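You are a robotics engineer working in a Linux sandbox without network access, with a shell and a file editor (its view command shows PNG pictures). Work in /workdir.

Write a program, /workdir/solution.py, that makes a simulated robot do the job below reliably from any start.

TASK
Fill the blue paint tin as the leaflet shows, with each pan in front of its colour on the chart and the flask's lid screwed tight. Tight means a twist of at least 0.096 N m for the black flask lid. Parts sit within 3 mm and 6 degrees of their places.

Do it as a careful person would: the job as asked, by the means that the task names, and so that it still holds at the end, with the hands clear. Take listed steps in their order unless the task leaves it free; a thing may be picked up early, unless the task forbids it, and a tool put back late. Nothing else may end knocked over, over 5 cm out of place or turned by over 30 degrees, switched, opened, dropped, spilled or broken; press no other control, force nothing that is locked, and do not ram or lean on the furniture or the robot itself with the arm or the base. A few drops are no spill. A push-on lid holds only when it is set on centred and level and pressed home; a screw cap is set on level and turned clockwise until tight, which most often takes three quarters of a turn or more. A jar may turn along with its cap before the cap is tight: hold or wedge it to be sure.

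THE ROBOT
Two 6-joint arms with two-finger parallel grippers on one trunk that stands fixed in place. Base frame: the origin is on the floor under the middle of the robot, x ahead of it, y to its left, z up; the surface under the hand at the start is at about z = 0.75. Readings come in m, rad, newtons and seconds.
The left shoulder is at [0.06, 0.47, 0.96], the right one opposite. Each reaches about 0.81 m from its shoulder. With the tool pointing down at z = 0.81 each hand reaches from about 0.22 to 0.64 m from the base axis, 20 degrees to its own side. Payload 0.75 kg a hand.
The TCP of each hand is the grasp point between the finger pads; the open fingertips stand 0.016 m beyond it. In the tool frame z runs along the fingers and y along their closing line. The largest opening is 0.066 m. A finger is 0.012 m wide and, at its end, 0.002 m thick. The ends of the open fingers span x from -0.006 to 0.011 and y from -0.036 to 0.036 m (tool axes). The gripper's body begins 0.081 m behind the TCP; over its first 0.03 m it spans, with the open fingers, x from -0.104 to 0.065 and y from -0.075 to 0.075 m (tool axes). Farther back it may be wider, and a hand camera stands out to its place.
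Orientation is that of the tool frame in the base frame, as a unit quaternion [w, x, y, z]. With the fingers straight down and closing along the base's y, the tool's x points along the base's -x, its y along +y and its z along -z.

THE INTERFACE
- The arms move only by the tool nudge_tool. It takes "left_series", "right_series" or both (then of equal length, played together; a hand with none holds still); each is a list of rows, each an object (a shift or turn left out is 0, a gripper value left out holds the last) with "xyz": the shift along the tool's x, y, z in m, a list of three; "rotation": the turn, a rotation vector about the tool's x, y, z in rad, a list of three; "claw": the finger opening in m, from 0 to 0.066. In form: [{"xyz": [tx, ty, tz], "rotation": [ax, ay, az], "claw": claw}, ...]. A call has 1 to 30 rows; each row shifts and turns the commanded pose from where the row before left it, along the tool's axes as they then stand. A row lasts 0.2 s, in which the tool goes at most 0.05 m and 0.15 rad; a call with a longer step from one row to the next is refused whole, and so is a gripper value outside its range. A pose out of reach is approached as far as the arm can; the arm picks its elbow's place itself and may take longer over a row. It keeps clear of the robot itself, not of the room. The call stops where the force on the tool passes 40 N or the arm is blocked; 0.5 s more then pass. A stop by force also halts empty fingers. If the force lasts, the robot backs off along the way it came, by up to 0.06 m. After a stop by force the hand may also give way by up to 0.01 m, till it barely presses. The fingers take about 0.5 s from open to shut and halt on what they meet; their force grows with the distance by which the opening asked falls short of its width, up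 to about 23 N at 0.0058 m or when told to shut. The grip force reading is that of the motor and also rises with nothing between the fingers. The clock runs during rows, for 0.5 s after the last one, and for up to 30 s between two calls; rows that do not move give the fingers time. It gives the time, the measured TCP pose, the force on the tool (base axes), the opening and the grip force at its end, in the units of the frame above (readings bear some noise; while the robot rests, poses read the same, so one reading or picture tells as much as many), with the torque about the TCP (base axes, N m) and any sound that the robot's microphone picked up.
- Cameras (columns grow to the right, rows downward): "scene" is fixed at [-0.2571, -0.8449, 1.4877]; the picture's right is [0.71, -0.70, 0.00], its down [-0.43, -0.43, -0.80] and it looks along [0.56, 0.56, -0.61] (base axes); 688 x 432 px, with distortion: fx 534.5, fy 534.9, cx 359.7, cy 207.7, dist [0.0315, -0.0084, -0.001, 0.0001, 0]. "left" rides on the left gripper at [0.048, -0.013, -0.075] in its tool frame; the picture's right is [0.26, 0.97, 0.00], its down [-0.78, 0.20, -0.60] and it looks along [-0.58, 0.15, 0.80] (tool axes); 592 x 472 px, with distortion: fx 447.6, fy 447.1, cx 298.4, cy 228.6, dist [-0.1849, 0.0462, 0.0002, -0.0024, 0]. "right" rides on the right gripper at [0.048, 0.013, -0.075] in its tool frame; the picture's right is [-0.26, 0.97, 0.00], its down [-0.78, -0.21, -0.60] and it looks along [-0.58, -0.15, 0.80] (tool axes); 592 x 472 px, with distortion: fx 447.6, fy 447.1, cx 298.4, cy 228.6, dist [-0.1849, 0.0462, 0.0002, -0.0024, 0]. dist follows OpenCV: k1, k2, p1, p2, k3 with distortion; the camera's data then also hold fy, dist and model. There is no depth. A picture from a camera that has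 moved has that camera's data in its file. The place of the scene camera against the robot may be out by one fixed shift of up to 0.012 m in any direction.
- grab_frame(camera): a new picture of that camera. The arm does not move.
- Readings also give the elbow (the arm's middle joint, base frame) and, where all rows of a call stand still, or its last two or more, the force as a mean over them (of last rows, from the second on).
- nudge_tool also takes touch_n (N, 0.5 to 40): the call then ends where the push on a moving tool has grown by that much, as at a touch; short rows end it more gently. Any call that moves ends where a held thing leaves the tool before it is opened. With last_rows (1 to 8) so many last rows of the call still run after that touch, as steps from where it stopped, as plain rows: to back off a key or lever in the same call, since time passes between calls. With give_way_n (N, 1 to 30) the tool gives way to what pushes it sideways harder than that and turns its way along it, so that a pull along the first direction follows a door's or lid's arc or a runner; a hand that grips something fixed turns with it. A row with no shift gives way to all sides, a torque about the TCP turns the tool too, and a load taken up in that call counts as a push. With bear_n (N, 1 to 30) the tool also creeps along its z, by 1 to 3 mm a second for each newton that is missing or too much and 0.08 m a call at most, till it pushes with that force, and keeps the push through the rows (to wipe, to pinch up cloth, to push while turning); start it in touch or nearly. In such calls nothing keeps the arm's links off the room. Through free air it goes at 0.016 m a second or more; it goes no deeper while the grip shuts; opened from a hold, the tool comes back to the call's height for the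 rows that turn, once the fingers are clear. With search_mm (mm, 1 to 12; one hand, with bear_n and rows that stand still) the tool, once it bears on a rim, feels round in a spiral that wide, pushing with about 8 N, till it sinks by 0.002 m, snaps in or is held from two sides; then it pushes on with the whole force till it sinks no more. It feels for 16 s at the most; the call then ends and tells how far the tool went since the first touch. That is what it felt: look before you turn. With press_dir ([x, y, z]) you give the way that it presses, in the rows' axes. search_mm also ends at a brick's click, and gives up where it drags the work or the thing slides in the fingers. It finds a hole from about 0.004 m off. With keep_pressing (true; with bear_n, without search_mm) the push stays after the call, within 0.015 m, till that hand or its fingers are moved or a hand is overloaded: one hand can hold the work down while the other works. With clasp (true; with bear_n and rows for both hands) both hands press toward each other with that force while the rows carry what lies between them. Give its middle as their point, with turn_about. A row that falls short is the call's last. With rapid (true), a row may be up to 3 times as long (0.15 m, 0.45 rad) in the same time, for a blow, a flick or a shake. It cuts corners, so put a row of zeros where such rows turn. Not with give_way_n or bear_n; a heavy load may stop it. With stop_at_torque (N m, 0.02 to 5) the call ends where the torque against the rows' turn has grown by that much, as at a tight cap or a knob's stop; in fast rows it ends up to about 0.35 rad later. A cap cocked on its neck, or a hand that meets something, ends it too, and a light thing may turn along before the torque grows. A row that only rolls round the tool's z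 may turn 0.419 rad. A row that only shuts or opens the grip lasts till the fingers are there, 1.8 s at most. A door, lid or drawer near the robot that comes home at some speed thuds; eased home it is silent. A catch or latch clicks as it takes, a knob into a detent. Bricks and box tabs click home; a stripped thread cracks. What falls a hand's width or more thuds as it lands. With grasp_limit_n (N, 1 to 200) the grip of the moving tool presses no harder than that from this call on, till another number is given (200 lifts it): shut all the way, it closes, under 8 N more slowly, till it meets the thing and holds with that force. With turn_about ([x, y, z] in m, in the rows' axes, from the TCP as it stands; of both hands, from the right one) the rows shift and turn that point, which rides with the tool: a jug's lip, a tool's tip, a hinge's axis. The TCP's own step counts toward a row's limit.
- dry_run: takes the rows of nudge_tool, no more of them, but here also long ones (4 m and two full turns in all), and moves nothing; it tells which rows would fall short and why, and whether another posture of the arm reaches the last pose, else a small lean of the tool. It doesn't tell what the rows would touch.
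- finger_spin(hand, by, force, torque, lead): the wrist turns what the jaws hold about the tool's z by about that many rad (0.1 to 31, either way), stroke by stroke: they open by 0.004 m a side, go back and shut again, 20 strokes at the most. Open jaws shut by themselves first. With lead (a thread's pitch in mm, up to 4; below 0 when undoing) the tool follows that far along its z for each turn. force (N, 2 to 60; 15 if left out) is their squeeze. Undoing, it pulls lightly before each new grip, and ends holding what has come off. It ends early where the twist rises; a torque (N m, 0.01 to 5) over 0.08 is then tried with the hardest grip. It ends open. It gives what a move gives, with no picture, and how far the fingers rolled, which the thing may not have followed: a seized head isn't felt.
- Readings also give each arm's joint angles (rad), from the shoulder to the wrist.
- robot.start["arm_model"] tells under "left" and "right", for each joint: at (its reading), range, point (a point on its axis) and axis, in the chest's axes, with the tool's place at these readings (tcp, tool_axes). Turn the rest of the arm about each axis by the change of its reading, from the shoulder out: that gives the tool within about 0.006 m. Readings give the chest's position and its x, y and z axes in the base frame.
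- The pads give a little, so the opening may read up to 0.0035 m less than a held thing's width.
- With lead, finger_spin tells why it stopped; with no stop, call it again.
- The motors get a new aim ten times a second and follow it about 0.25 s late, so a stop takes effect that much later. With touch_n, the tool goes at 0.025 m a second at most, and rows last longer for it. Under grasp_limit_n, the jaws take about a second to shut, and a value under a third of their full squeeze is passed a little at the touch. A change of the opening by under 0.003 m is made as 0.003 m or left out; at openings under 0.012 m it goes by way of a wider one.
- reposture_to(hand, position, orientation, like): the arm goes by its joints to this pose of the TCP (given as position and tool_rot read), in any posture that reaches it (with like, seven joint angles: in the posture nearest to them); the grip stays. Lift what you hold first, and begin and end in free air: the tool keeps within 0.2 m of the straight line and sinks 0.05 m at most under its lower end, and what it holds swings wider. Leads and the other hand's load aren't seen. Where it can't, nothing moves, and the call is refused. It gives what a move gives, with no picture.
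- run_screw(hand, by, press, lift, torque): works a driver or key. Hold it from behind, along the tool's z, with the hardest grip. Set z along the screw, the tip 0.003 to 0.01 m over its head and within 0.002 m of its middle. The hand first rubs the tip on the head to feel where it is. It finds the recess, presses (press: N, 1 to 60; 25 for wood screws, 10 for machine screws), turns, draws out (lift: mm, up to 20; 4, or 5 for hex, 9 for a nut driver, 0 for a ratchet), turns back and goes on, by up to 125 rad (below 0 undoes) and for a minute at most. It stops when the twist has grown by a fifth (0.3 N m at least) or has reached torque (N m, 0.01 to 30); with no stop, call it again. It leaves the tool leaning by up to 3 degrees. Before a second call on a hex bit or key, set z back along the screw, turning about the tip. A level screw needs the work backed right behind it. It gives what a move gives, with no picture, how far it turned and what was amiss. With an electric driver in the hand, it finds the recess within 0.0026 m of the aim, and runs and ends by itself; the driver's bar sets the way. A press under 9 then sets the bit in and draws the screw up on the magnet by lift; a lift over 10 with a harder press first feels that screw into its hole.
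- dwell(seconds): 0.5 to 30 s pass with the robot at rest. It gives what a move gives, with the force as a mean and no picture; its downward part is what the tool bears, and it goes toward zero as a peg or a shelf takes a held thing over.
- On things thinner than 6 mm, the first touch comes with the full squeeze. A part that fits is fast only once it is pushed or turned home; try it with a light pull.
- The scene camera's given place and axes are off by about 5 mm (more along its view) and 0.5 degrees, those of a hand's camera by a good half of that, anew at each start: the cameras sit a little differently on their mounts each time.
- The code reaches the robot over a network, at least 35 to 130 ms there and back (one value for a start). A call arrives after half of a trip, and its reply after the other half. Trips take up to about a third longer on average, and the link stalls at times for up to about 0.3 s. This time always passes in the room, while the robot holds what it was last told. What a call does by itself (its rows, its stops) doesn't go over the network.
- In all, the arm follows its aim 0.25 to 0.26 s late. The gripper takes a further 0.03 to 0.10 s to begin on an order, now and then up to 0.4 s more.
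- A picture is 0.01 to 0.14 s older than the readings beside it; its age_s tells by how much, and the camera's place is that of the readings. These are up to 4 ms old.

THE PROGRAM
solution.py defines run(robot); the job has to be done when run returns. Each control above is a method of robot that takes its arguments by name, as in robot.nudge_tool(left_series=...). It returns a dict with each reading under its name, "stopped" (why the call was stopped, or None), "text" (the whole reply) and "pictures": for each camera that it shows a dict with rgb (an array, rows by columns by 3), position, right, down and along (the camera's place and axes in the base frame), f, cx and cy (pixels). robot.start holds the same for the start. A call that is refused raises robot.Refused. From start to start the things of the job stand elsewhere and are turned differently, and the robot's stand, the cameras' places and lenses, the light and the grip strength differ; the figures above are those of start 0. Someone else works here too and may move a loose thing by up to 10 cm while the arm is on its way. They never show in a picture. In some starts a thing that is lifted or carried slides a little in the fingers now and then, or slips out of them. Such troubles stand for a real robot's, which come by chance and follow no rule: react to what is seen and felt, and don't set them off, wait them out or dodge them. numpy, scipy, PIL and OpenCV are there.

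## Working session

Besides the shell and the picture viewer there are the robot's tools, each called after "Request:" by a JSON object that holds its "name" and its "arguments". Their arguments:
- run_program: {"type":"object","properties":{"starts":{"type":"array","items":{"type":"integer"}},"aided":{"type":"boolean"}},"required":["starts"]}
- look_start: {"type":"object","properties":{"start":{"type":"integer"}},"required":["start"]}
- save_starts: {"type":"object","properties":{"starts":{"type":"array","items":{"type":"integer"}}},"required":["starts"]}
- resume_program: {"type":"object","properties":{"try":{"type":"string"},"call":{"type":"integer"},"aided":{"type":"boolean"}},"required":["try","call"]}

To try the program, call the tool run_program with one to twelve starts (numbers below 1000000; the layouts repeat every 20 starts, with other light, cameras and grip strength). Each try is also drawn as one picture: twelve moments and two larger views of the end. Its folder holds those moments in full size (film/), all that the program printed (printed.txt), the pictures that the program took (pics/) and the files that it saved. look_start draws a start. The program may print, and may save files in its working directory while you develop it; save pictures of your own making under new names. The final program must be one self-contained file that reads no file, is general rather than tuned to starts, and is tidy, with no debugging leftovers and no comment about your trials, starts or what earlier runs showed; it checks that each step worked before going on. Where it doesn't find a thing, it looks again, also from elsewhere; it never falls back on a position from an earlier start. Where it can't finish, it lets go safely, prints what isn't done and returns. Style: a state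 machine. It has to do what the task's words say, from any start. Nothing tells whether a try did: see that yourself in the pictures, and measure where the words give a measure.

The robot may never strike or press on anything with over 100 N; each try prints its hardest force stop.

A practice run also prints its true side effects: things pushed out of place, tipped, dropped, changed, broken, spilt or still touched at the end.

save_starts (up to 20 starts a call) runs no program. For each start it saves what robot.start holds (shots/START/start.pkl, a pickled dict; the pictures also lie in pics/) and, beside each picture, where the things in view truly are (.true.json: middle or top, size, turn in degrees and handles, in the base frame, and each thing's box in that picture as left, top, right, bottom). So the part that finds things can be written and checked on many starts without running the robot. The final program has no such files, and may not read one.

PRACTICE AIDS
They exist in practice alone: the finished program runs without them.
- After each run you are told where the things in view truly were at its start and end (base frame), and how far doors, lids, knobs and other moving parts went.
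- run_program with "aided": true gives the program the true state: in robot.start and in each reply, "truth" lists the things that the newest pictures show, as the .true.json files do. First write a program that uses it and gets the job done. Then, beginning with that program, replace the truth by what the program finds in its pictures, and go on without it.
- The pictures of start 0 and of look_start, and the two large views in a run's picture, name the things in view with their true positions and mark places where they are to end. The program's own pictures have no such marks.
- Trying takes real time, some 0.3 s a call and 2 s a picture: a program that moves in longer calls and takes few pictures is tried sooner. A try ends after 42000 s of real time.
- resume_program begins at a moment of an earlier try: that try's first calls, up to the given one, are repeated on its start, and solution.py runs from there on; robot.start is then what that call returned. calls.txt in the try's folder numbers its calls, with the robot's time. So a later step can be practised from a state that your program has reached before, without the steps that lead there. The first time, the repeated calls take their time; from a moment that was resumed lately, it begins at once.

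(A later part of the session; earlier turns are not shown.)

```bash
cd /workdir && cat src/job.py
```

```text
PARK = {"left": (0.28, 0.42, 1.08), "right": (0.24, -0.38, 1.08)}
TIN_LOOKS = ((0.45, 0.06, 0), (0.38, 0, -0.4), (0.52, 0.14, 0), (0.38, 0.18, 0.3), (0.48, -0.04, -0.6), (0.3, 0.08, 0))
SAFE, CARRY = 60.0, 47.0
ENTRY_OFFSET = 1.8
NO_FORCE = np.zeros((1, 3))
TIGHT = 0.096


def swung(T, point, by):
    """The hand's pose turned about its wrist so that the point moves sideways by so much."""
    wrist = apply(T, -TIP[:3, 3] - HAND * EZ)
    spoke = point - wrist
    by = by - EZ * (by @ spoke) / spoke[2]
    return pose(wrist, exp(np.cross(spoke, by) / (spoke @ spoke))) @ pose(-wrist) @ T


class Job:
    """The state machine: each state does one step, checks it and returns the next state."""

    def __init__(self, robot):
        self.robot = robot
        self.arms = [Arm(robot, hand) for hand in HANDS]
        self.parts, self.board = [], np.eye(4)
        self.arm, self.part, self.plan, self.held = self.arms[0], None, None, None

    def run(self):
        state = self.prepare
        while state:
            try:
                state = state()
            except (Trouble, self.robot.Refused) as trouble:
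                print("Trouble:", trouble)
                state = None if state == self.finish else self.recover if self.part else self.finish

    # Moving between the work and the waiting places

    def waiting_pose(self, arm, y=None):
        x, park_y, z = PARK[arm.hand]
        return inverse(arm.skew.anchor) @ pose([x, park_y if y is None else y, z], facing())

    def gate(self, arm):
        return self.waiting_pose(arm, arm.skew.anchor[1, 3] + arm.side * 0.18)

    def park(self, arm):
        if not arm.parked:
            here = arm.pose()
            arm.move(raised(here, max(SAFE - here[2, 3] / MM, 0)), self.gate(arm), self.waiting_pose(arm), pace=35)
            arm.parked = True

    def engage(self, arm):
        for other in self.arms:
            if other is not arm:
                self.park(other)
        if arm.parked:
            arm.move(self.gate(arm), pace=35)
        arm.parked, self.arm = False, arm

    # Looking

    def look(self):
        """Takes a picture and corrects the arm's pose by the tin in it; view.anchored tells whether it could."""
        arm, view = self.arm, self.arm.picture()
        bare = view.masked
        for part in self.parts:
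            if part.done or (part is self.part and self.held is not None):
                T = part.pose if part.done else arm.pose() @ self.held
                view.cover(apply(inverse(view.T) @ T, part.hull()), 3)
        fit = follow_tin(arm, view) if arm.skew.samples else None
        if fit is None:
            fit = find_tin(view)
            if fit is not None:
                self.place_tin(level(view.T @ fit.C))
        if fit is not None:
            T = inverse(fit.C) @ inverse(arm.mount)
            B = lever(T[:3, 3])
            arm.skew.learn(arm.q, T, B @ fit.covariance @ B.T * 2)
        view.T, view.masked, view.anchored = arm.pose() @ arm.mount, bare, fit is not None
        return view

    def place_tin(self, found):
        """Takes note of the tin's being found afresh at this pose in the axes used so far."""
        if not self.arm.skew.samples:
            anchor = self.arm.skew.anchor @ found
            for arm in self.arms:
                if not arm.skew.samples:
                    arm.skew.anchor = anchor
        elif np.linalg.norm(found[:2, 3]) > 0.015 or abs(heading(found)) > 0.1:
            change = inverse(flat(*found[:2, 3] / MM, 0, heading(found)))
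            self.board = change @ self.board
            for arm in self.arms:
                arm.skew.rebase(change)
            for part in self.parts:
                if part.pose is not None and not part.done:
                    part.pose = change @ part.pose

    def look_at(self, arm, target, yaw, away):
        T = arm.viewpoint(target, yaw, away)
        if T is None:
            return None
        self.engage(arm)
        arm.travel(T, SAFE, claw=WIDEST if self.held is None else None)
        return self.look()

    def seek_tin(self, arm):
        """Looks from above, from one place after another, until the tin is in the picture."""
        for x, y, yaw in TIN_LOOKS:
            target = apply(inverse(arm.skew.anchor), [x, y, BOARD_GUESS * MM]) / MM
            view = self.look_at(arm, target, yaw * arm.side, 380)
            if view and view.anchored:
                return
        raise Trouble("the paint tin was not found")

    def note_parts(self, view, heights=(0,)):
        """Notes where the picture shows the parts that are still loose; returns those that it shows."""
        seen = []
        for part in self.parts:
            T = None if part.done else find_part(view, part, heights if part is self.part else (0,))
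            if T is not None and distance(apply(inverse(self.board), T[None, :3, 3]), BOARD_BOX) < 0.1:
                part.pose = level(T if part.pose is None else part.nearest_turn(T, part.pose))
                seen.append(part)
        return seen

    def see_held(self):
        """Looks at the part in the fingers and at the tin below; returns the part's pose."""
        arm, part = self.arm, self.part
        if not self.holding():
            raise Trouble(f"the {part.name} has left the fingers")
        view = self.look()
        if self.plan.final and not view.anchored:
            self.seek_tin(arm)
            raise Trouble("the tin was not seen where it had been")
        B, guess = block_diag(self.held[:3, :3].T, self.held[:3, :3].T), arm.pose() @ self.pinched(self.held)
        fits = [part.fit(view, guess, B @ np.diag([0.003, 0.0002, slide, 0.004, turn, 0.004]) ** 2 @ B.T, 16)
                for slide, turn in ((0.001, 0.008), (0.004, 0.15))]
        T, _ = fits[fits[1][1] > fits[0][1] + 0.08]
        if T is not None:
            self.held = inverse(arm.pose()) @ T
        return arm.pose() @ self.held

    def holding(self):
        return self.held is not None and abs(self.arm.gap + 1 - self.part.width(self.plan.hold)) < 3

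    def pinched(self, held):
        """The nearest pose in the fingers that the two flat pads allow."""
        return step(unstep(held @ self.plan.hold) * [1, 0, 1, 0, 1, 0]) @ inverse(self.plan.hold)

    def take_hold(self, T):
        """Shuts the fingers on the part, which lies at T."""
        self.arm.grip(0)
        self.held = self.pinched(inverse(self.arm.pose()) @ T)
        if not self.holding():
            raise Trouble(f"the fingers missed the {self.part.name}")

    def touch(self):
        for arm in self.arms:
            arm.skew.touches += 1

    # States

    def prepare(self):
        """Calibrates the hand cameras and clears the space over the table."""
        for arm in reversed(self.arms):
            here = arm.pose()
            known = arm.find_mount(View(self.robot.start["pictures"][arm.hand]))
            arm.move(raised(here, max(PARK[arm.hand][2] * 1000 - BOARD_GUESS - 30 - here[2, 3] / MM, 0)),
                     self.waiting_pose(arm), claw=WIDEST)
            arm.parked = True
            for y in (0.3, 0.2, 0.1):
                if not known:
                    arm.move(self.waiting_pose(arm, arm.side * y))
                    known = arm.find_mount(arm.picture())
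                    arm.move(self.waiting_pose(arm))
        return self.locate_tin

    def locate_tin(self):
        """Finds the tin and reads from its chart which pan belongs in which well."""
        arm, colours = self.arms[0], None
        self.seek_tin(arm)
        for yaw, y in ((-0.7, 20), (-1.3, 0), (0, 0), (-0.4, -40), (-1.0, 50)):
            if colours is None:
                view = self.look_at(arm, (70, y, 0), yaw, 260)
                colours = read_chart(view) if view and view.anchored else None
        if colours is None:
            raise Trouble("the colour chart could not be read")
        self.parts = [Pan(colour, y) for colour, y in zip(colours, WELL_YS)]
        self.parts += [Brush("brush", flat(CLIP_X, np.mean(CLIP_YS), CLIP_SEAT + 4.5)),
                       Flask("flask", flat(0, BAY_Y, BAY_FLOOR)), Lid()]
        return self.survey

    def survey(self):
        """Each hand looks over its end of the board."""
        for arm in self.arms:
            for target, yaw, away in (((50, 0, 0), -arm.side * 0.8, 270), ((50, arm.side * 190, 0), -arm.side * 0.3, 260)):
                view = self.look_at(arm, target, yaw, away) if target[1] or not arm.skew.samples else None
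                if view:
                    self.note_parts(view)
        return self.choose

    def choose(self):
        """Takes the next part in the leaflet's order and plans its way."""
        self.part = next((part for part in self.parts if not part.done), None)
        if self.part is None:
            return self.inspect
        if self.part.troubles > 10:
            return self.finish
        if self.part.pose is None:
            return self.search
        self.plan = Planner(self.arms, self.parts, self.board).plan(self.part)
        self.part.pose = self.part.pose @ flat(0, 0, 0, self.plan.turn)
        return self.pick

    def search(self):
        """Looks for the part where it was last, then all over the board."""
        part = self.part
        places = [(x, y) for y in (190, -190, 0, 260, -250, 90, -90) for x in (0, 110)]
        if part.hint is not None:
            places = sorted(places + [tuple(part.hint)], key=lambda place: np.linalg.norm(place - part.hint))
        for turn in (0.3, 0.9):
            for x, y in places:
                for arm in sorted(self.arms, key=lambda arm: -arm.side * y):
                    view = self.look_at(arm, (x, y, 0), -arm.side * turn * (y > -220), 220)
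                    if view:
                        break
                if view and part in self.note_parts(view, (0, 10, 20)):
                    return self.choose
        print(f"The {part.name} was not found.")
        return self.finish

    def pick(self):
        """Closes in on the part, looking at it on the way, and takes it."""
        arm, part, hold = self.plan.arm, self.part, self.plan.hold
        width = part.width(hold)
        self.engage(arm)
        arm.travel(raised(part.pose @ hold, 42), SAFE - 15, claw=max(width + OPENING, 42))
        for height in (part.box[1, 2] / MM - part.grip_z + 5, 0):
            planned, view = part.pose, self.look()
            T, _ = part.fit(view, planned, [0.004, 0.004, 0.002, 0.02, 0.02, 0.1], 20)
            if height:
                self.note_parts(view)
            if T is None or not part.confirmed(view, T):
                part.hint, part.pose = planned[:2, 3] / MM, None
                self.note_parts(view)
                raise Trouble(f"the {part.name} is not where it was")
            part.pose = level(T)
            if np.linalg.norm(difference(T, planned)[:2]) > 0.012:
                return self.choose
            arm.settle(raised(part.pose @ hold, height), 1.2 if height == 0 else 3, pace=10,
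                       claw=None if height else width + OPENING)
        self.take_hold(part.pose)
        return self.turn if isinstance(part, Lid) and part.on_neck(part.pose) else self.carry

    def carry(self):
        """Brings the part over its goal."""
        arm, part, plan = self.arm, self.part, self.plan
        goal = part.leaning(arm.side, ENTRY_OFFSET, 0) if plan.final and isinstance(part, Block) else plan.goal
        under = -part.box[0, 2] / MM
        over = (52 if isinstance(part, Lid) else 39 + under) - goal[2, 3] / MM
        arm.travel(raised(goal, over) @ inverse(self.held), CARRY + under + part.grip_z)
        self.see_held()
        if not plan.final:
            return self.set_down
        return self.insert if isinstance(part, Block) else self.lay_in if isinstance(part, Brush) else self.cap

    def set_down(self):
        """Leaves the part on the board for the next hold."""
        arm, goal = self.arm, self.plan.goal
        arm.move(raised(goal, 5) @ inverse(self.held), pace=10)
        self.see_held()
        arm.move(raised(goal, -0.3) @ inverse(self.held), pace=3, forces=NO_FORCE)
        return self.release

    def insert(self):
        """Dips one corner into the recess, slides it against the two walls and lowers the part along them."""
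        arm, part = self.arm, self.part
        toward = np.array([-1, arm.side, 0])
        low = part.box[1] * toward
        nook = apply(part.leaning(arm.side, 0, 0), low)
        for _ in range(5):
            arm.settle(part.leaning(arm.side, ENTRY_OFFSET, -3) @ inverse(self.held), 1.5, pace=8)
            self.see_held()
            for depth in (2.0, 3.5):
                arm.move(part.leaning(arm.side, ENTRY_OFFSET, depth) @ inverse(self.held), pace=2, forces=NO_FORCE)
                corner = apply(arm.pose() @ self.held, low)
                if corner[2] < nook[2] - 0.8 * MM:
                    break
            else:
                continue
            slid = swung(arm.pose(), corner, nook - corner + toward * 1.3 * MM)
            sunk = raised(slid, (nook - apply(slid @ self.held, low))[2] / MM - 6.5)
            rocked = [turned(sunk, corner, yaw) for yaw in (0.015, -0.015, 0)]
            arm.move(slid, sunk, *rocked, pace=1.5, forces=[0.3 * toward] * 5)
            self.touch()
            T = self.see_held()
            if T[2, 3] / MM < part.rim - 0.6 and np.linalg.norm(difference(T, part.home)[:2]) < 2 * MM:
                return self.lower if isinstance(part, Flask) else self.release
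        raise Trouble(f"the {part.name} does not go in")

    def lower(self):
        """Straightens the flask in the bay and lowers it to the floor."""
        arm, part = self.arm, self.part
        arm.move(raised(part.home, 5) @ inverse(self.held), part.home @ inverse(self.held), pace=2, forces=np.zeros((2, 3)))
        return self.release

    def lay_in(self):
        """Lays the brush into both clips."""
        arm, part = self.arm, self.part
        arm.settle(raised(part.home, 8) @ inverse(self.held), 0.9, pace=8)
        self.see_held()
        arm.move(raised(part.home, -0.5) @ inverse(self.held), pace=2, forces=NO_FORCE)
        self.touch()
        self.see_held()
        return self.release

    def cap(self):
        """Sets the lid level on the flask's neck."""
        arm, goal = self.arm, self.plan.goal
        for _ in range(4):
            arm.settle(raised(goal, 14) @ inverse(self.held), 1.0, pace=8)
            self.see_held()
            arm.move(raised(goal, 2) @ inverse(self.held), pace=2, forces=NO_FORCE)
            self.touch()
            if self.part.on_neck(self.see_held()):
                return self.turn
        raise Trouble("the lid does not go on the neck")

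    def turn(self):
        """One clockwise stroke under a light push, in steps that get shorter once the twist rises.

        The lid is tight when the twist has grown well past the measure, or stays past it while the fingers slip.
        """
        arm, lid = self.arm, self.part
        start, angle = heading(arm.pose() @ self.held), 0.0
        while angle < np.pi and len(lid.twists) < 130:
            rising = lid.rises(2).max() > 0.6 * TIGHT
            angle += np.radians(5 if rising else 15)
            height = (arm.pose() @ self.held)[2, 3] / MM
            goal = flat(0, BAY_Y, height - 2, start - angle) @ inverse(self.held)
            if arm.strain(goal) > (4 if angle > STROKE else 1e6):
                return self.regrip
            arm.move(goal, pace=11, forces=[-2.5 * rising * EZ])
            lid.twists.append(arm.twist())
            lid.tight = lid.rises(2).min() > 1.7 * TIGHT or lid.rises(6).min() > TIGHT
            if lid.tight:
                self.touch()
                return self.release
        return self.regrip if len(lid.twists) < 130 else self.release

    def regrip(self):
        """Opens the fingers, turns the hand back and takes the lid anew."""
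        arm, lid, hold = self.arm, self.part, self.plan.hold
        T = flat(0, BAY_Y, (arm.pose() @ self.held)[2, 3] / MM, heading(self.plan.goal))
        lid.pose, self.held = T, None
        self.touch()
        arm.grip(lid.width(hold) + OPENING)
        arm.move(T @ hold, pace=10)
        self.look()
        if np.linalg.norm(difference(T @ hold, arm.pose())[:3]) > 1.5 * MM:
            arm.settle(T @ hold, 1.5, pace=10)
        self.take_hold(T)
        return self.turn

    def release(self):
        """Lets go, draws back and looks where the part has come to lie."""
        arm, part = self.arm, self.part
        part.pose, self.held = level(arm.pose() @ self.held), None
        arm.grip(part.width(self.plan.hold) + OPENING - 2)
        arm.move(raised(arm.pose(), 42 if isinstance(part, Brush) else 22))
        if isinstance(part, Brush):
            arm.grip(42)
        lean = 0.1 if isinstance(part, Block) else 0.015
        T, _ = part.fit(self.look(), part.pose, [0.003, 0.003, 0.003, lean, lean, 0.1], 16)
        if T is None:
            raise Trouble(f"the {part.name} is not where it was put")
        part.pose = level(T)
        part.done = self.plan.final and part.seated(T)
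        if self.plan.final and not part.done:
            raise Trouble(f"the {part.name} does not sit in its place")
        return self.choose

    def inspect(self):
        """Looks over the filled tin; a part that none of the pictures shows in its place is taken up again."""
        doubted = [part for part in self.parts if not isinstance(part, Flask)]
        arm = self.arms[0]
        for y, yaw, away in ((0, -0.9, 260), (-50, -0.4, 200), (60, -0.4, 200), (-40, -1.3, 200)):
            view = self.look_at(arm, (10, y, 20), yaw, away) if doubted else None
            for part in list(doubted) if view and view.anchored else ():
                T, _ = part.fit(view, part.home, [0.003, 0.003, 0.0007, 0.01, 0.01, 0.05], 10)
                if T is not None and part.seated(T):
                    doubted.remove(part)
        for part in doubted:
            part.hint, part.pose, part.done = part.home[:2, 3] / MM, None, False
            part.troubles += 4
        return self.choose if doubted else self.finish

    def recover(self):
        """Frees the hand after a step that went wrong, and starts on the part anew."""
        arm, part = self.arm, self.part
        part.troubles += 1
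        if part.troubles > 15:
            return self.finish
        if self.holding():
            if isinstance(part, Lid) and part.on_neck(arm.pose() @ self.held):
                return self.release
            if part.troubles % 3 == 0 or part.troubles > 10:
                self.plan = Planner(self.arms, self.parts, self.board).lay_aside(part, self.plan)
            return self.carry
        if self.held is not None:
            part.hint, part.pose, self.held = arm.pose()[:2, 3] / MM, None, None
        if arm.gap < 38:
            arm.grip(arm.gap + OPENING)
        return self.choose

    def finish(self):
        """Takes the hands clear and tells what is left undone."""
        if self.held is not None:
            self.arm.grip(self.arm.gap + OPENING)
        for part in self.parts:
            if not part.done:
                print(f"Not done: the {part.name}.")
        if not self.parts:
            print("Not done: the whole job.")
        for arm in self.arms:
            self.park(arm)
        return None


def run(robot):
    Job(robot).run()
```

```bash
cd /workdir && cat src/model.py src/plan.py src/find.py
```

```text
# Shapes, in mm. The tin's axes: x toward its open lid, the origin on the board under its middle.
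HUES = {"yellow": (38, 60), "orange": (12, 36), "red": (-16, 9), "purple": (258, 305),
        "blue": (214, 245), "teal": (165, 196), "green": (80, 135), "brown": (8, 36)}
WELL_X, WELL_YS, WELL_PITCH = 15.0, 100.0 - 22.6 * np.arange(8), 22.6
WELL_TOP, WELL_FLOOR = 21.5, 17.0
BAY_Y, BAY_TOP, BAY_FLOOR = -92.8, 16.5, 4.5
CLIP_X, CLIP_YS, CLIP_TOP, CLIP_SEAT = -25.0, (-15.1, 74.8), 25.4, 20.0
CHART_X, CHART_Z, RIM_TOP = 104.0, 4.8, 24.55
TIN_BOX = block(CHART_X / 2, 0, 0, RIM_TOP, CHART_X / 2 + 51, 117)
BOARD_BOX = block(53, 0, -6, 0, 113, 310)


def tin_edges():
    rows = [frame(WELL_X, WELL_YS.mean(), WELL_TOP, 18.25, 91.85, 1, LIGHT, spacing=4),
            frame(0, BAY_Y, BAY_TOP, 18.35, 18.35, -1, LIGHT, spacing=3),
            frame(0, BAY_Y, BAY_TOP, 21.2, 21.2, 1, LIGHT, spacing=3),
            frame(0, 0, RIM_TOP, 49.0, 115.0, 1, WARM, spacing=5, trim=8),
            frame(CHART_X, 0, RIM_TOP, 49.0, 115.0, 1, WARM, spacing=5, trim=8)]
    for y in WELL_YS:
        rows.append(frame(WELL_X, y, WELL_TOP, 15.4, 9.9, -1, LIGHT, spacing=3.5, trim=1.5))
        for s in (-1, 1):
            rows.append(edge((CHART_X - 10, y + s * 8.75, CHART_Z), (CHART_X + 10, y + s * 8.75, CHART_Z),
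                             -s * EY, CHROMA, spacing=3))
            rows.append(edge((CHART_X + s * 16.6, y - 1.8, CHART_Z), (CHART_X + s * 16.6, y + 1.8, CHART_Z),
                             -s * EX, CHROMA))
    for y in CLIP_YS:
        rows += [frame(CLIP_X + s * 6.7, y, CLIP_TOP, 1.5, 3.75, 1, LIGHT, spacing=1.8) for s in (-1, 1)]
    return np.vstack(rows)


def tin_blocks():
    blocks = [block(WELL_X, WELL_YS.mean(), 0, WELL_TOP - 0.1, 18.2, 91.8)]
    for s in (-1, 1):
        for x in (0, CHART_X):
            blocks += [block(x + s * 50, 0, 0, RIM_TOP - 0.1, 0.9, 115), block(x, s * 116, 0, RIM_TOP - 0.1, 49, 0.9)]
        blocks += [block(CLIP_X + s * 6.7, y, 0, CLIP_TOP - 0.1, 1.4, 3.7) for y in CLIP_YS]
    return blocks


TIN_EDGES, TIN_BLOCKS = tin_edges(), tin_blocks()


def tin_model(eye):
    return TIN_EDGES[~hidden(TIN_EDGES[:, :3], eye, TIN_BLOCKS)]


def finger_edges(gap):
    """The outline of both fingertips, in the axes of the point between them."""
    rows = []
    for s in (-1, 1):
        front, rear = np.array([4.97, s * (gap / 2 - 0.13), 0]), np.array([-4.97, s * (gap / 2 - 0.13), 0])
        outer = front + s * 1.62 * EY
        rows += [edge(outer, outer + 23 * np.array([0.207, s * 0.415, -1]), EX + s * EY, LIGHT, spacing=1.6, trim=2),
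                 edge(front, rear, -s * EY, LIGHT, spacing=1.1),
                 edge(rear, rear + 28 * np.array([-0.337, s * 0.088, -1]), -s * EY, LIGHT, spacing=2, trim=2)]
    return np.vstack(rows)


def finger_points(gap, side, backs):
    return np.array([(x, side * (gap / 2 + y), -back) for back in backs
                     for x in (5 + 0.21 * back, 0, -5 - 0.34 * back) for y in (0.07 * back, 1.7 + 0.43 * back)]) * MM


def finger_hulls(gap):
    hulls = []
    for s in (-1, 1):
        base = [(x, s * (gap / 2 + y), z) for x, z in ((-20, -75), (15, -54), (22, -60), (23, -66)) for y in (6, 60)]
        hulls += [finger_points(gap, s, (0, 72)), np.array(base) * MM]
    return hulls


HAND_POINTS = np.vstack([corners(block(-23.5, 0, -126, -96, 84.5, 75)), corners(block(0, 0, -240, -126, 40, 40))])


class Part:
    """A loose part of the job: its shape, how it is recognised, where it lies and where it belongs."""

    def __init__(self, name, home):
        self.name, self.home = name, home
        self.pose, self.hint, self.done, self.troubles = None, None, False, 0

    def hull(self):
        return corners(self.box)

    def hold(self, yaw, tilt):
        """The fingertips' pose on the part."""
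        return pose(EZ * (self.grip_z + 3 * np.sin(tilt)) * MM, facing(yaw, tilt))

    def width(self, hold):
        return np.abs(hold[:3, 1]) @ (self.box[1] - self.box[0]) / MM

    def confirmed(self, view, T):
        return True

    def fit(self, view, T, spread, search):
        """The pose near T at which the part's outline lies on the picture's edges, and the share matched."""
        fit = align(view, inverse(view.T) @ T, self.edges, spread, (8, 5, 3, 2, 2), search)
        return (view.T @ fit.C, fit.share) if fit.share > self.share and fit.count >= 25 else (None, 0.0)

    def seated(self, T):
        off = difference(T, self.home)
        return np.abs(off[:3]).max() < 2.2 * MM and np.linalg.norm(off[3:]) < 0.07

    def nearest_turn(self, T, to):
        return min((T @ flat(0, 0, 0, turn) for turn in self.turns), key=lambda U: abs(wrap(heading(U) - heading(to))))


class Block(Part):
    """A part with square sides that goes into a close-fitting recess, one corner first."""

    def leaning(self, side, offset, depth):
        """Its pose with the low corner so many mm inside the recess's corner and below its rim."""
        corner = self.box[1] * [-1, side, 0]
        about_y, about_x = 2.3 * MM / (2 * self.box[1, :2] - 2 * MM)
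        place = corner + np.array([offset, -side * offset, self.rim - depth]) * MM - EZ * self.home[2, 3]
        return self.home @ pose(place, exp(-about_y * EY) @ exp(-side * about_x * EX)) @ pose(-corner)


class Pan(Block):
    box = block(0, 0, 0, 13, 15, 9.5)
    turns, grip_z, rest_z, rim, share = (0, np.pi), 7.0, 0.0, WELL_TOP, 0.75
    PAINT = frame(0, 0, 12.4, 13.7, 8.2, 1, VIVID, spacing=1.2)

    def __init__(self, colour, y):
        super().__init__(colour + " pan", flat(WELL_X, y, WELL_FLOOR))
        self.colour = colour

    def edges(self, eye):
        return self.PAINT

    def guesses(self, view, z):
        return [flat(*middle, z, yaw + turn)
                for middle, yaw, length, width, _ in view.patches(view.tinted(HUES[self.colour]), (z + 12.4) * MM)
                if 15 < length < 34 and 9 < width < 21 for turn in (0, np.pi / 2)[:1 + (length < 21)]]

    def shade(self, view, T):
        """The paint's brightness against that of the pan's white rim."""
        inward = self.PAINT[:, None, 6:9] * MM
        rim = view.project(apply(T, self.PAINT[:, None, :3] - inward * np.array([0.3, 0.7, 1.1])[:, None]))
        paint = view.project(apply(T, self.PAINT[:, None, :3] + inward * 2.5))
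        seen = view.clear(rim).all(1) & view.clear(paint).all(1)
        value = view.hsv[..., 2]
        return np.median(sample(value, paint)[seen, 0] / sample(value, rim)[seen].max(1)) if seen.any() else 0.8

    def confirmed(self, view, T):
        uv = view.project(apply(T, self.PAINT[:, :3] + self.PAINT[:, 6:9] * 3 * MM))
        behind = view.on_plane(uv, CHART_Z * MM).mean(0) / MM
        if np.hypot(behind[0] - CHART_X, behind[1] - self.home[1, 3] / MM) < 9:
            return False
        uv = uv[view.clear(uv)]
        if not len(uv) or sample(view.tinted(HUES[self.colour], 0.15).astype(np.float32), uv).mean() < 0.6:
            return False
        return self.colour not in ("orange", "brown") or (self.shade(view, T) > 0.88) == (self.colour == "orange")


class Brush(Part):
    box = block(0, 0, -4.5, 4.5, 4.5, 75)
    turns, grip_z, rest_z, share = (0,), -4.5, 14.6, 0.7
    FERRULE = -48.6

    def edges(self, eye):
        side = np.cross(EY, eye) / np.linalg.norm(np.cross(EY, eye))
        rows = [edge(s * 4.2 * side - 40 * EY, s * 4.2 * side + 40 * EY, -s * side, WARM, 2) for s in (-1, 1)]
        for angle in np.linspace(-0.8, 0.8, 12):
            out = np.cross(side, EY) * np.cos(angle) + side * np.sin(angle)
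            rows.append([np.r_[(out * 3.9 + self.FERRULE * EY) * MM, np.cross(EY, out), EY, WARM]])
        return np.vstack(rows)

    def guesses(self, view, z):
        return [flat(*middle, z + self.rest_z, yaw + turn) @ flat(0, -length / 2 - self.FERRULE - 2, 0)
                for middle, yaw, length, width, _ in view.patches(view.tinted(HUES["red"], 0.4), (z + self.rest_z) * MM)
                if 35 < length < 150 and 5 < width < 14 for turn in (-np.pi / 2, np.pi / 2)]

    def confirmed(self, view, T):
        """The handle has to end in the grey ferrule, and that in the bristles."""
        uv = view.project(apply(T, np.outer([-42, -55.5, -66], EY * MM)))
        handle, ferrule, bristles = sample(view.channels[VIVID], uv)
        return view.clear(uv).all() and min(handle, bristles) > max(ferrule + 0.08, 0.25)


class Flask(Block):
    box = block(0, 0, 0, 24.5, 18, 18)
    turns, grip_z, rest_z, rim, share = np.arange(4) * np.pi / 2, 15.5, 0.0, BAY_TOP, 0.6
    MOUTH = 36.0

    def hull(self):
        return np.vstack([corners(self.box), ring(10, self.MOUTH, 1, LIGHT, 8)[:, :3]])

    def edges(self, eye):
        return np.vstack([box_outline(eye, 17.85, 23.9, COOL), ring(7.48, self.MOUTH, -1, LIGHT)])

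    def guesses(self, view, z):
        spots = view.spots(view.channels[COOL], np.arange(0.06, 0.46, 0.04), (z + 16) * MM, (30, 75), (22, 55))
        return [flat(*middle, z, yaw + turn) for middle, yaw in spots for turn in (0, -0.5, 0.5)]


class Lid(Part):
    box = block(0, 0, 0, 14, 14, 14)
    turns, grip_z, rest_z, share = np.arange(24) * np.pi / 12, 5.0, 0.0, 0.7

    def __init__(self):
        super().__init__("flask lid", flat(0, BAY_Y, BAY_FLOOR + 26.5))
        self.twists, self.tight = [], False

    def on_neck(self, T):
        off = difference(T, self.home) / MM
        return np.hypot(*off[:2]) < 4 and -5 < off[2] < 7.5

    def seated(self, T):
        return self.tight and super().seated(T @ flat(0, 0, 0, -heading(T)))

    def rises(self, count):
        """By how much the last readings of the twist exceed that of the freely running thread."""
        return np.array(self.twists[-count:]) - np.median(self.twists[:24]) if len(self.twists) > count else np.zeros(1)

    def edges(self, eye):
        top, foot = ring(13.75, 13.6, -1, LIGHT, 56), ring(13.5, 0, -1, LIGHT, 56)
        near = np.sum((eye - top[:, :3]) * top[:, 6:9], 1) > 0
        return np.vstack([top[~near], foot[near]])

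    def guesses(self, view, z):
        spots = view.spots(-view.hsv[..., 2], -np.arange(0.16, 0.7, 0.05), (z + 8) * MM, (22, 50), (18, 40))
        return [flat(*middle, z) for middle, _ in spots]

    def confirmed(self, view, T):
        uv = view.project(apply(T, ring(9, 14.1, 1, LIGHT, 12)[:, :3]))
        _, saturation, value = np.median(sample(view.hsv, uv), 0)
        return value < 0.65 and saturation * value < 0.1


Plan = namedtuple("Plan", "cost arm turn hold goal final")
NO_PLAN = Plan(np.inf, None, None, None, None, False)
TILTS = np.radians([0, 5, 10, 15, 20, 25])
OPENING = 12.0
STROKE = np.radians(60)


def cheapest(options, default):
    return min(options, key=lambda option: option[0], default=default)


class Planner:
    """Chooses the hand and the hold for a part, and a spot to hand it over where one hand cannot do it all."""

    def __init__(self, arms, parts, board):
        self.arms, self.parts, self.board = arms, parts, board

    def room(self, points, part):
        """The least distance in mm from the points to the tin and to the other parts."""
        gaps = [distance(points, box) for box in TIN_BLOCKS]
        gaps += [distance(apply(inverse(other.pose), points), other.box)
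                 for other in self.parts if other is not part and other.pose is not None]
        return min(gaps) / MM

    def cost(self, arm, part, place, hold):
        """Cost of having the open fingers about the part at this place. The hand stays over the board."""
        T = place @ hold
        strain = arm.strain(T)
        if np.isinf(strain):
            return strain
        fingers = [finger_points(part.width(hold) + extra, s, range(0, 36, 6)) for s in (-1, 1) for extra in (0, OPENING)]
        room = self.room(apply(T, np.vstack(fingers)), part)
        beyond = np.abs(apply(inverse(self.board) @ T, HAND_POINTS)[:, 1]).max() - BOARD_BOX[1, 1]
        return strain + max(beyond / 0.015, 0) ** 2 + max(4 - room, 0) ** 2 + 40 * (room < 0.5)

    def pick(self, arm, part, place, hold):
        return cheapest([(self.cost(arm, part, place @ flat(0, 0, 0, turn), hold), turn) for turn in part.turns], None)

    def finish(self, arm, part, hold):
        """The cost of bringing the part home, and its pose there."""
        if isinstance(part, Lid):
            starts = [part.home @ flat(0, 0, 0, turn) for turn in part.turns]
            strains = np.array([arm.strain(T @ hold) for T in starts])
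            strains += np.roll(strains, int(round(STROKE / part.turns[1])))
            return strains.min(), starts[strains.argmin()]
        places = [part.home] if isinstance(part, Brush) else [part.leaning(arm.side, 0, 0)]
        places += [part.home] * isinstance(part, Flask)
        return max(arm.strain(T @ hold) for T in places), part.home

    def direct(self, part, place):
        best = NO_PLAN
        for arm in self.arms:
            for yaw in (-arm.side * np.pi / 2, arm.side * np.pi / 2):
                for tilt in TILTS:
                    cost, hold = (tilt / 0.2) ** 2 + 5 * (yaw * arm.side > 0), part.hold(yaw, tilt)
                    if cost < best.cost:
                        ending, goal = self.finish(arm, part, hold)
                        if cost + ending < best.cost:
                            taking, turn = self.pick(arm, part, place, hold)
                            best = cheapest([best, Plan(cost + ending + taking, arm, turn, hold, goal, True)], None)
        return best

    def spots(self, part):
        """Free places on the board for the part, those best within reach of both arms first."""
        shoulders = [apply(inverse(arm.skew.anchor), SHOULDER[arm.hand]) for arm in self.arms]
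        grid = np.array([(x, y, z) for x in np.linspace(*part.box[:, 0], 4) for y in np.linspace(*part.box[:, 1], 9)
                         for z in part.box[:, 2]])
        spots = [self.board @ flat(x, side * y, part.rest_z, yaw) for x in range(-38, 150, 15)
                 for y in range(137, 280, 15) for side in (-1, 1) for yaw in (0, np.pi / 2)]
        for T in sorted(spots, key=lambda T: max(np.linalg.norm(T[:3, 3] - s) for s in shoulders)):
            if self.room(apply(T, grid), part) > 7 and distance(apply(T, grid), TIN_BOX) > 7 * MM:
                yield T

    def shift(self, part, spots):
        """The cheapest way to move the part to one of the spots, each given with the cost of going on from it."""
        best = NO_PLAN
        for arm in self.arms:
            for yaw in (-arm.side * np.pi / 2, 0)[:1 + isinstance(part, Pan)]:
                for tilt in TILTS:
                    hold = part.hold(yaw, tilt)
                    taking, turn = self.pick(arm, part, part.pose, hold)
                    for onward, spot in spots:
                        cost = (tilt / 0.2) ** 2 + taking + onward
                        if cost < best.cost:
                            laying, lay = self.pick(arm, part, spot, hold)
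                            plan = Plan(cost + laying, arm, turn, hold, spot @ flat(0, 0, 0, lay), False)
                            best = cheapest([best, plan], None)
        return best

    def lay_aside(self, part, plan):
        """Changes the plan for a held part into leaving it on the board."""
        spots = [(self.pick(plan.arm, part, T, plan.hold), T) for T in islice(self.spots(part), 40)]
        _, turn, spot = cheapest([(*way, T) for way, T in spots], (0, 0, part.pose))
        return plan._replace(goal=spot @ flat(0, 0, 0, turn), final=False)

    def plan(self, part):
        best = self.direct(part, part.pose)
        if best.cost > 12:
            spots = [(self.direct(part, T).cost + 8, T) for T in islice(self.spots(part), 12)]
            best = cheapest([best, self.shift(part, spots)], None)
        if np.isinf(best.cost):
            raise Trouble(f"no hand reaches the {part.name}")
        return best


def chart_guesses(view):
    """Poses of the tin that put its chart on a row of evenly spaced colour patches, the likeliest first."""
    spots = [(middle, k) for k, colour in enumerate(HUES) if colour != "brown"
             for middle, _, length, width, _ in view.patches(view.tinted(HUES[colour]), CHART_Z * MM)
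             if 24 < length < 42 and 12 < width < 24]
    if len(spots) < 3:
        return []
    middles, kinds = np.array([s[0] for s in spots]), np.array([s[1] for s in spots])
    guesses = []
    for i, j in zip(*np.nonzero(abs(np.linalg.norm(middles[:, None] - middles, axis=2) - WELL_PITCH) < 4)):
        pitch = middles[j] - middles[i]
        for _ in range(2):
            place = np.round((middles - middles[i]) @ pitch / (pitch @ pitch))
            row = (np.linalg.norm(middles - middles[i] - np.outer(place, pitch), axis=1) < 5) & (abs(place) < 8)
            pitch = np.polyfit(place[row], middles[row], 1)[0] if row.sum() > 2 else pitch
        for first in range(int(-place[row].min()), int(8 - place[row].max()) if row.sum() > 2 else 0):
            k = (first + place[row]).astype(int)
            yaw = np.arctan2(pitch[0], -pitch[1])
            T = flat(*middles[row].mean(0), 0, yaw) @ flat(-CHART_X, -WELL_YS[k].mean(), 0)
            if all(np.linalg.norm(unstep(inverse(T) @ other)) > 0.012 for _, other in guesses):
                guesses.append((row.sum() + np.sum(kinds[row] == k) + np.cos(yaw), T))
    return [T for _, T in sorted(guesses, key=lambda g: -g[0])]


def find_tin(view):
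    """The tin's fit in the picture, with no earlier knowledge of its place."""
    for T in chart_guesses(view)[:6]:
        fit = align(view, inverse(view.T) @ T, tin_model, [0.02] * 3 + [0.07] * 3, (16, 12, 8, 6, 4, 3, 2))
        if fit.share > 0.6 and fit.count > 150:
            return fit
    return None


def follow_tin(arm, view):
    """The tin's fit near where the arm expects it."""
    B = lever(-arm.pose()[:3, 3])
    doubt = arm.skew.covariance(arm.q) * 4 + np.diag([0.7 * MM] * 3 + [0.004] * 3) ** 2
    blur = 450 * np.sqrt(np.trace(doubt[:3, :3]) / 0.15 ** 2 + np.trace(doubt[3:, 3:])) / 2
    fit = align(view, inverse(view.T), tin_model, B @ doubt @ B.T, search=int(min(blur + 8, 50)) * (blur > 7))
    return fit if fit.share > 0.6 and fit.count >= 40 else None


def read_chart(view):
    """The colours of the chart, in the order of the wells; None unless each is seen just once."""
    uv = view.project(np.array([[(CHART_X + dx, y, CHART_Z) for dx in range(-8, 9, 2)] for y in WELL_YS]) * MM)
    if view.clear(uv).sum(1).min() < 3:
        return None
    hue, _, value = np.array([np.median(sample(view.hsv, row[view.clear(row)]), 0) for row in uv]).T
    cost = np.array([np.abs(wrap(hue - np.mean(HUES[colour]), 360)) for colour in HUES])
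    cost[list(HUES).index("brown")] += 40 * value / value.max()
    colours, wells = linear_sum_assignment(cost.T)[::-1]
    return [list(HUES)[k] for k in colours] if cost[colours, wells].max() < 55 else None


def find_part(view, part, heights):
    """The part's pose in the picture, if it stands at about one of these heights (mm) and not too far off."""
    found = [part.fit(view, T, [0.006, 0.006, 0.004, 0.02, 0.02, 0.25], 10) for z in heights
             for T in part.guesses(view, z) if np.linalg.norm(T[:3, 3] - view.T[:3, 3]) < 0.36]
    found = [(share, T) for T, share in found if T is not None and part.confirmed(view, T)]
    return max(found, key=lambda f: f[0])[1] if found else None
```

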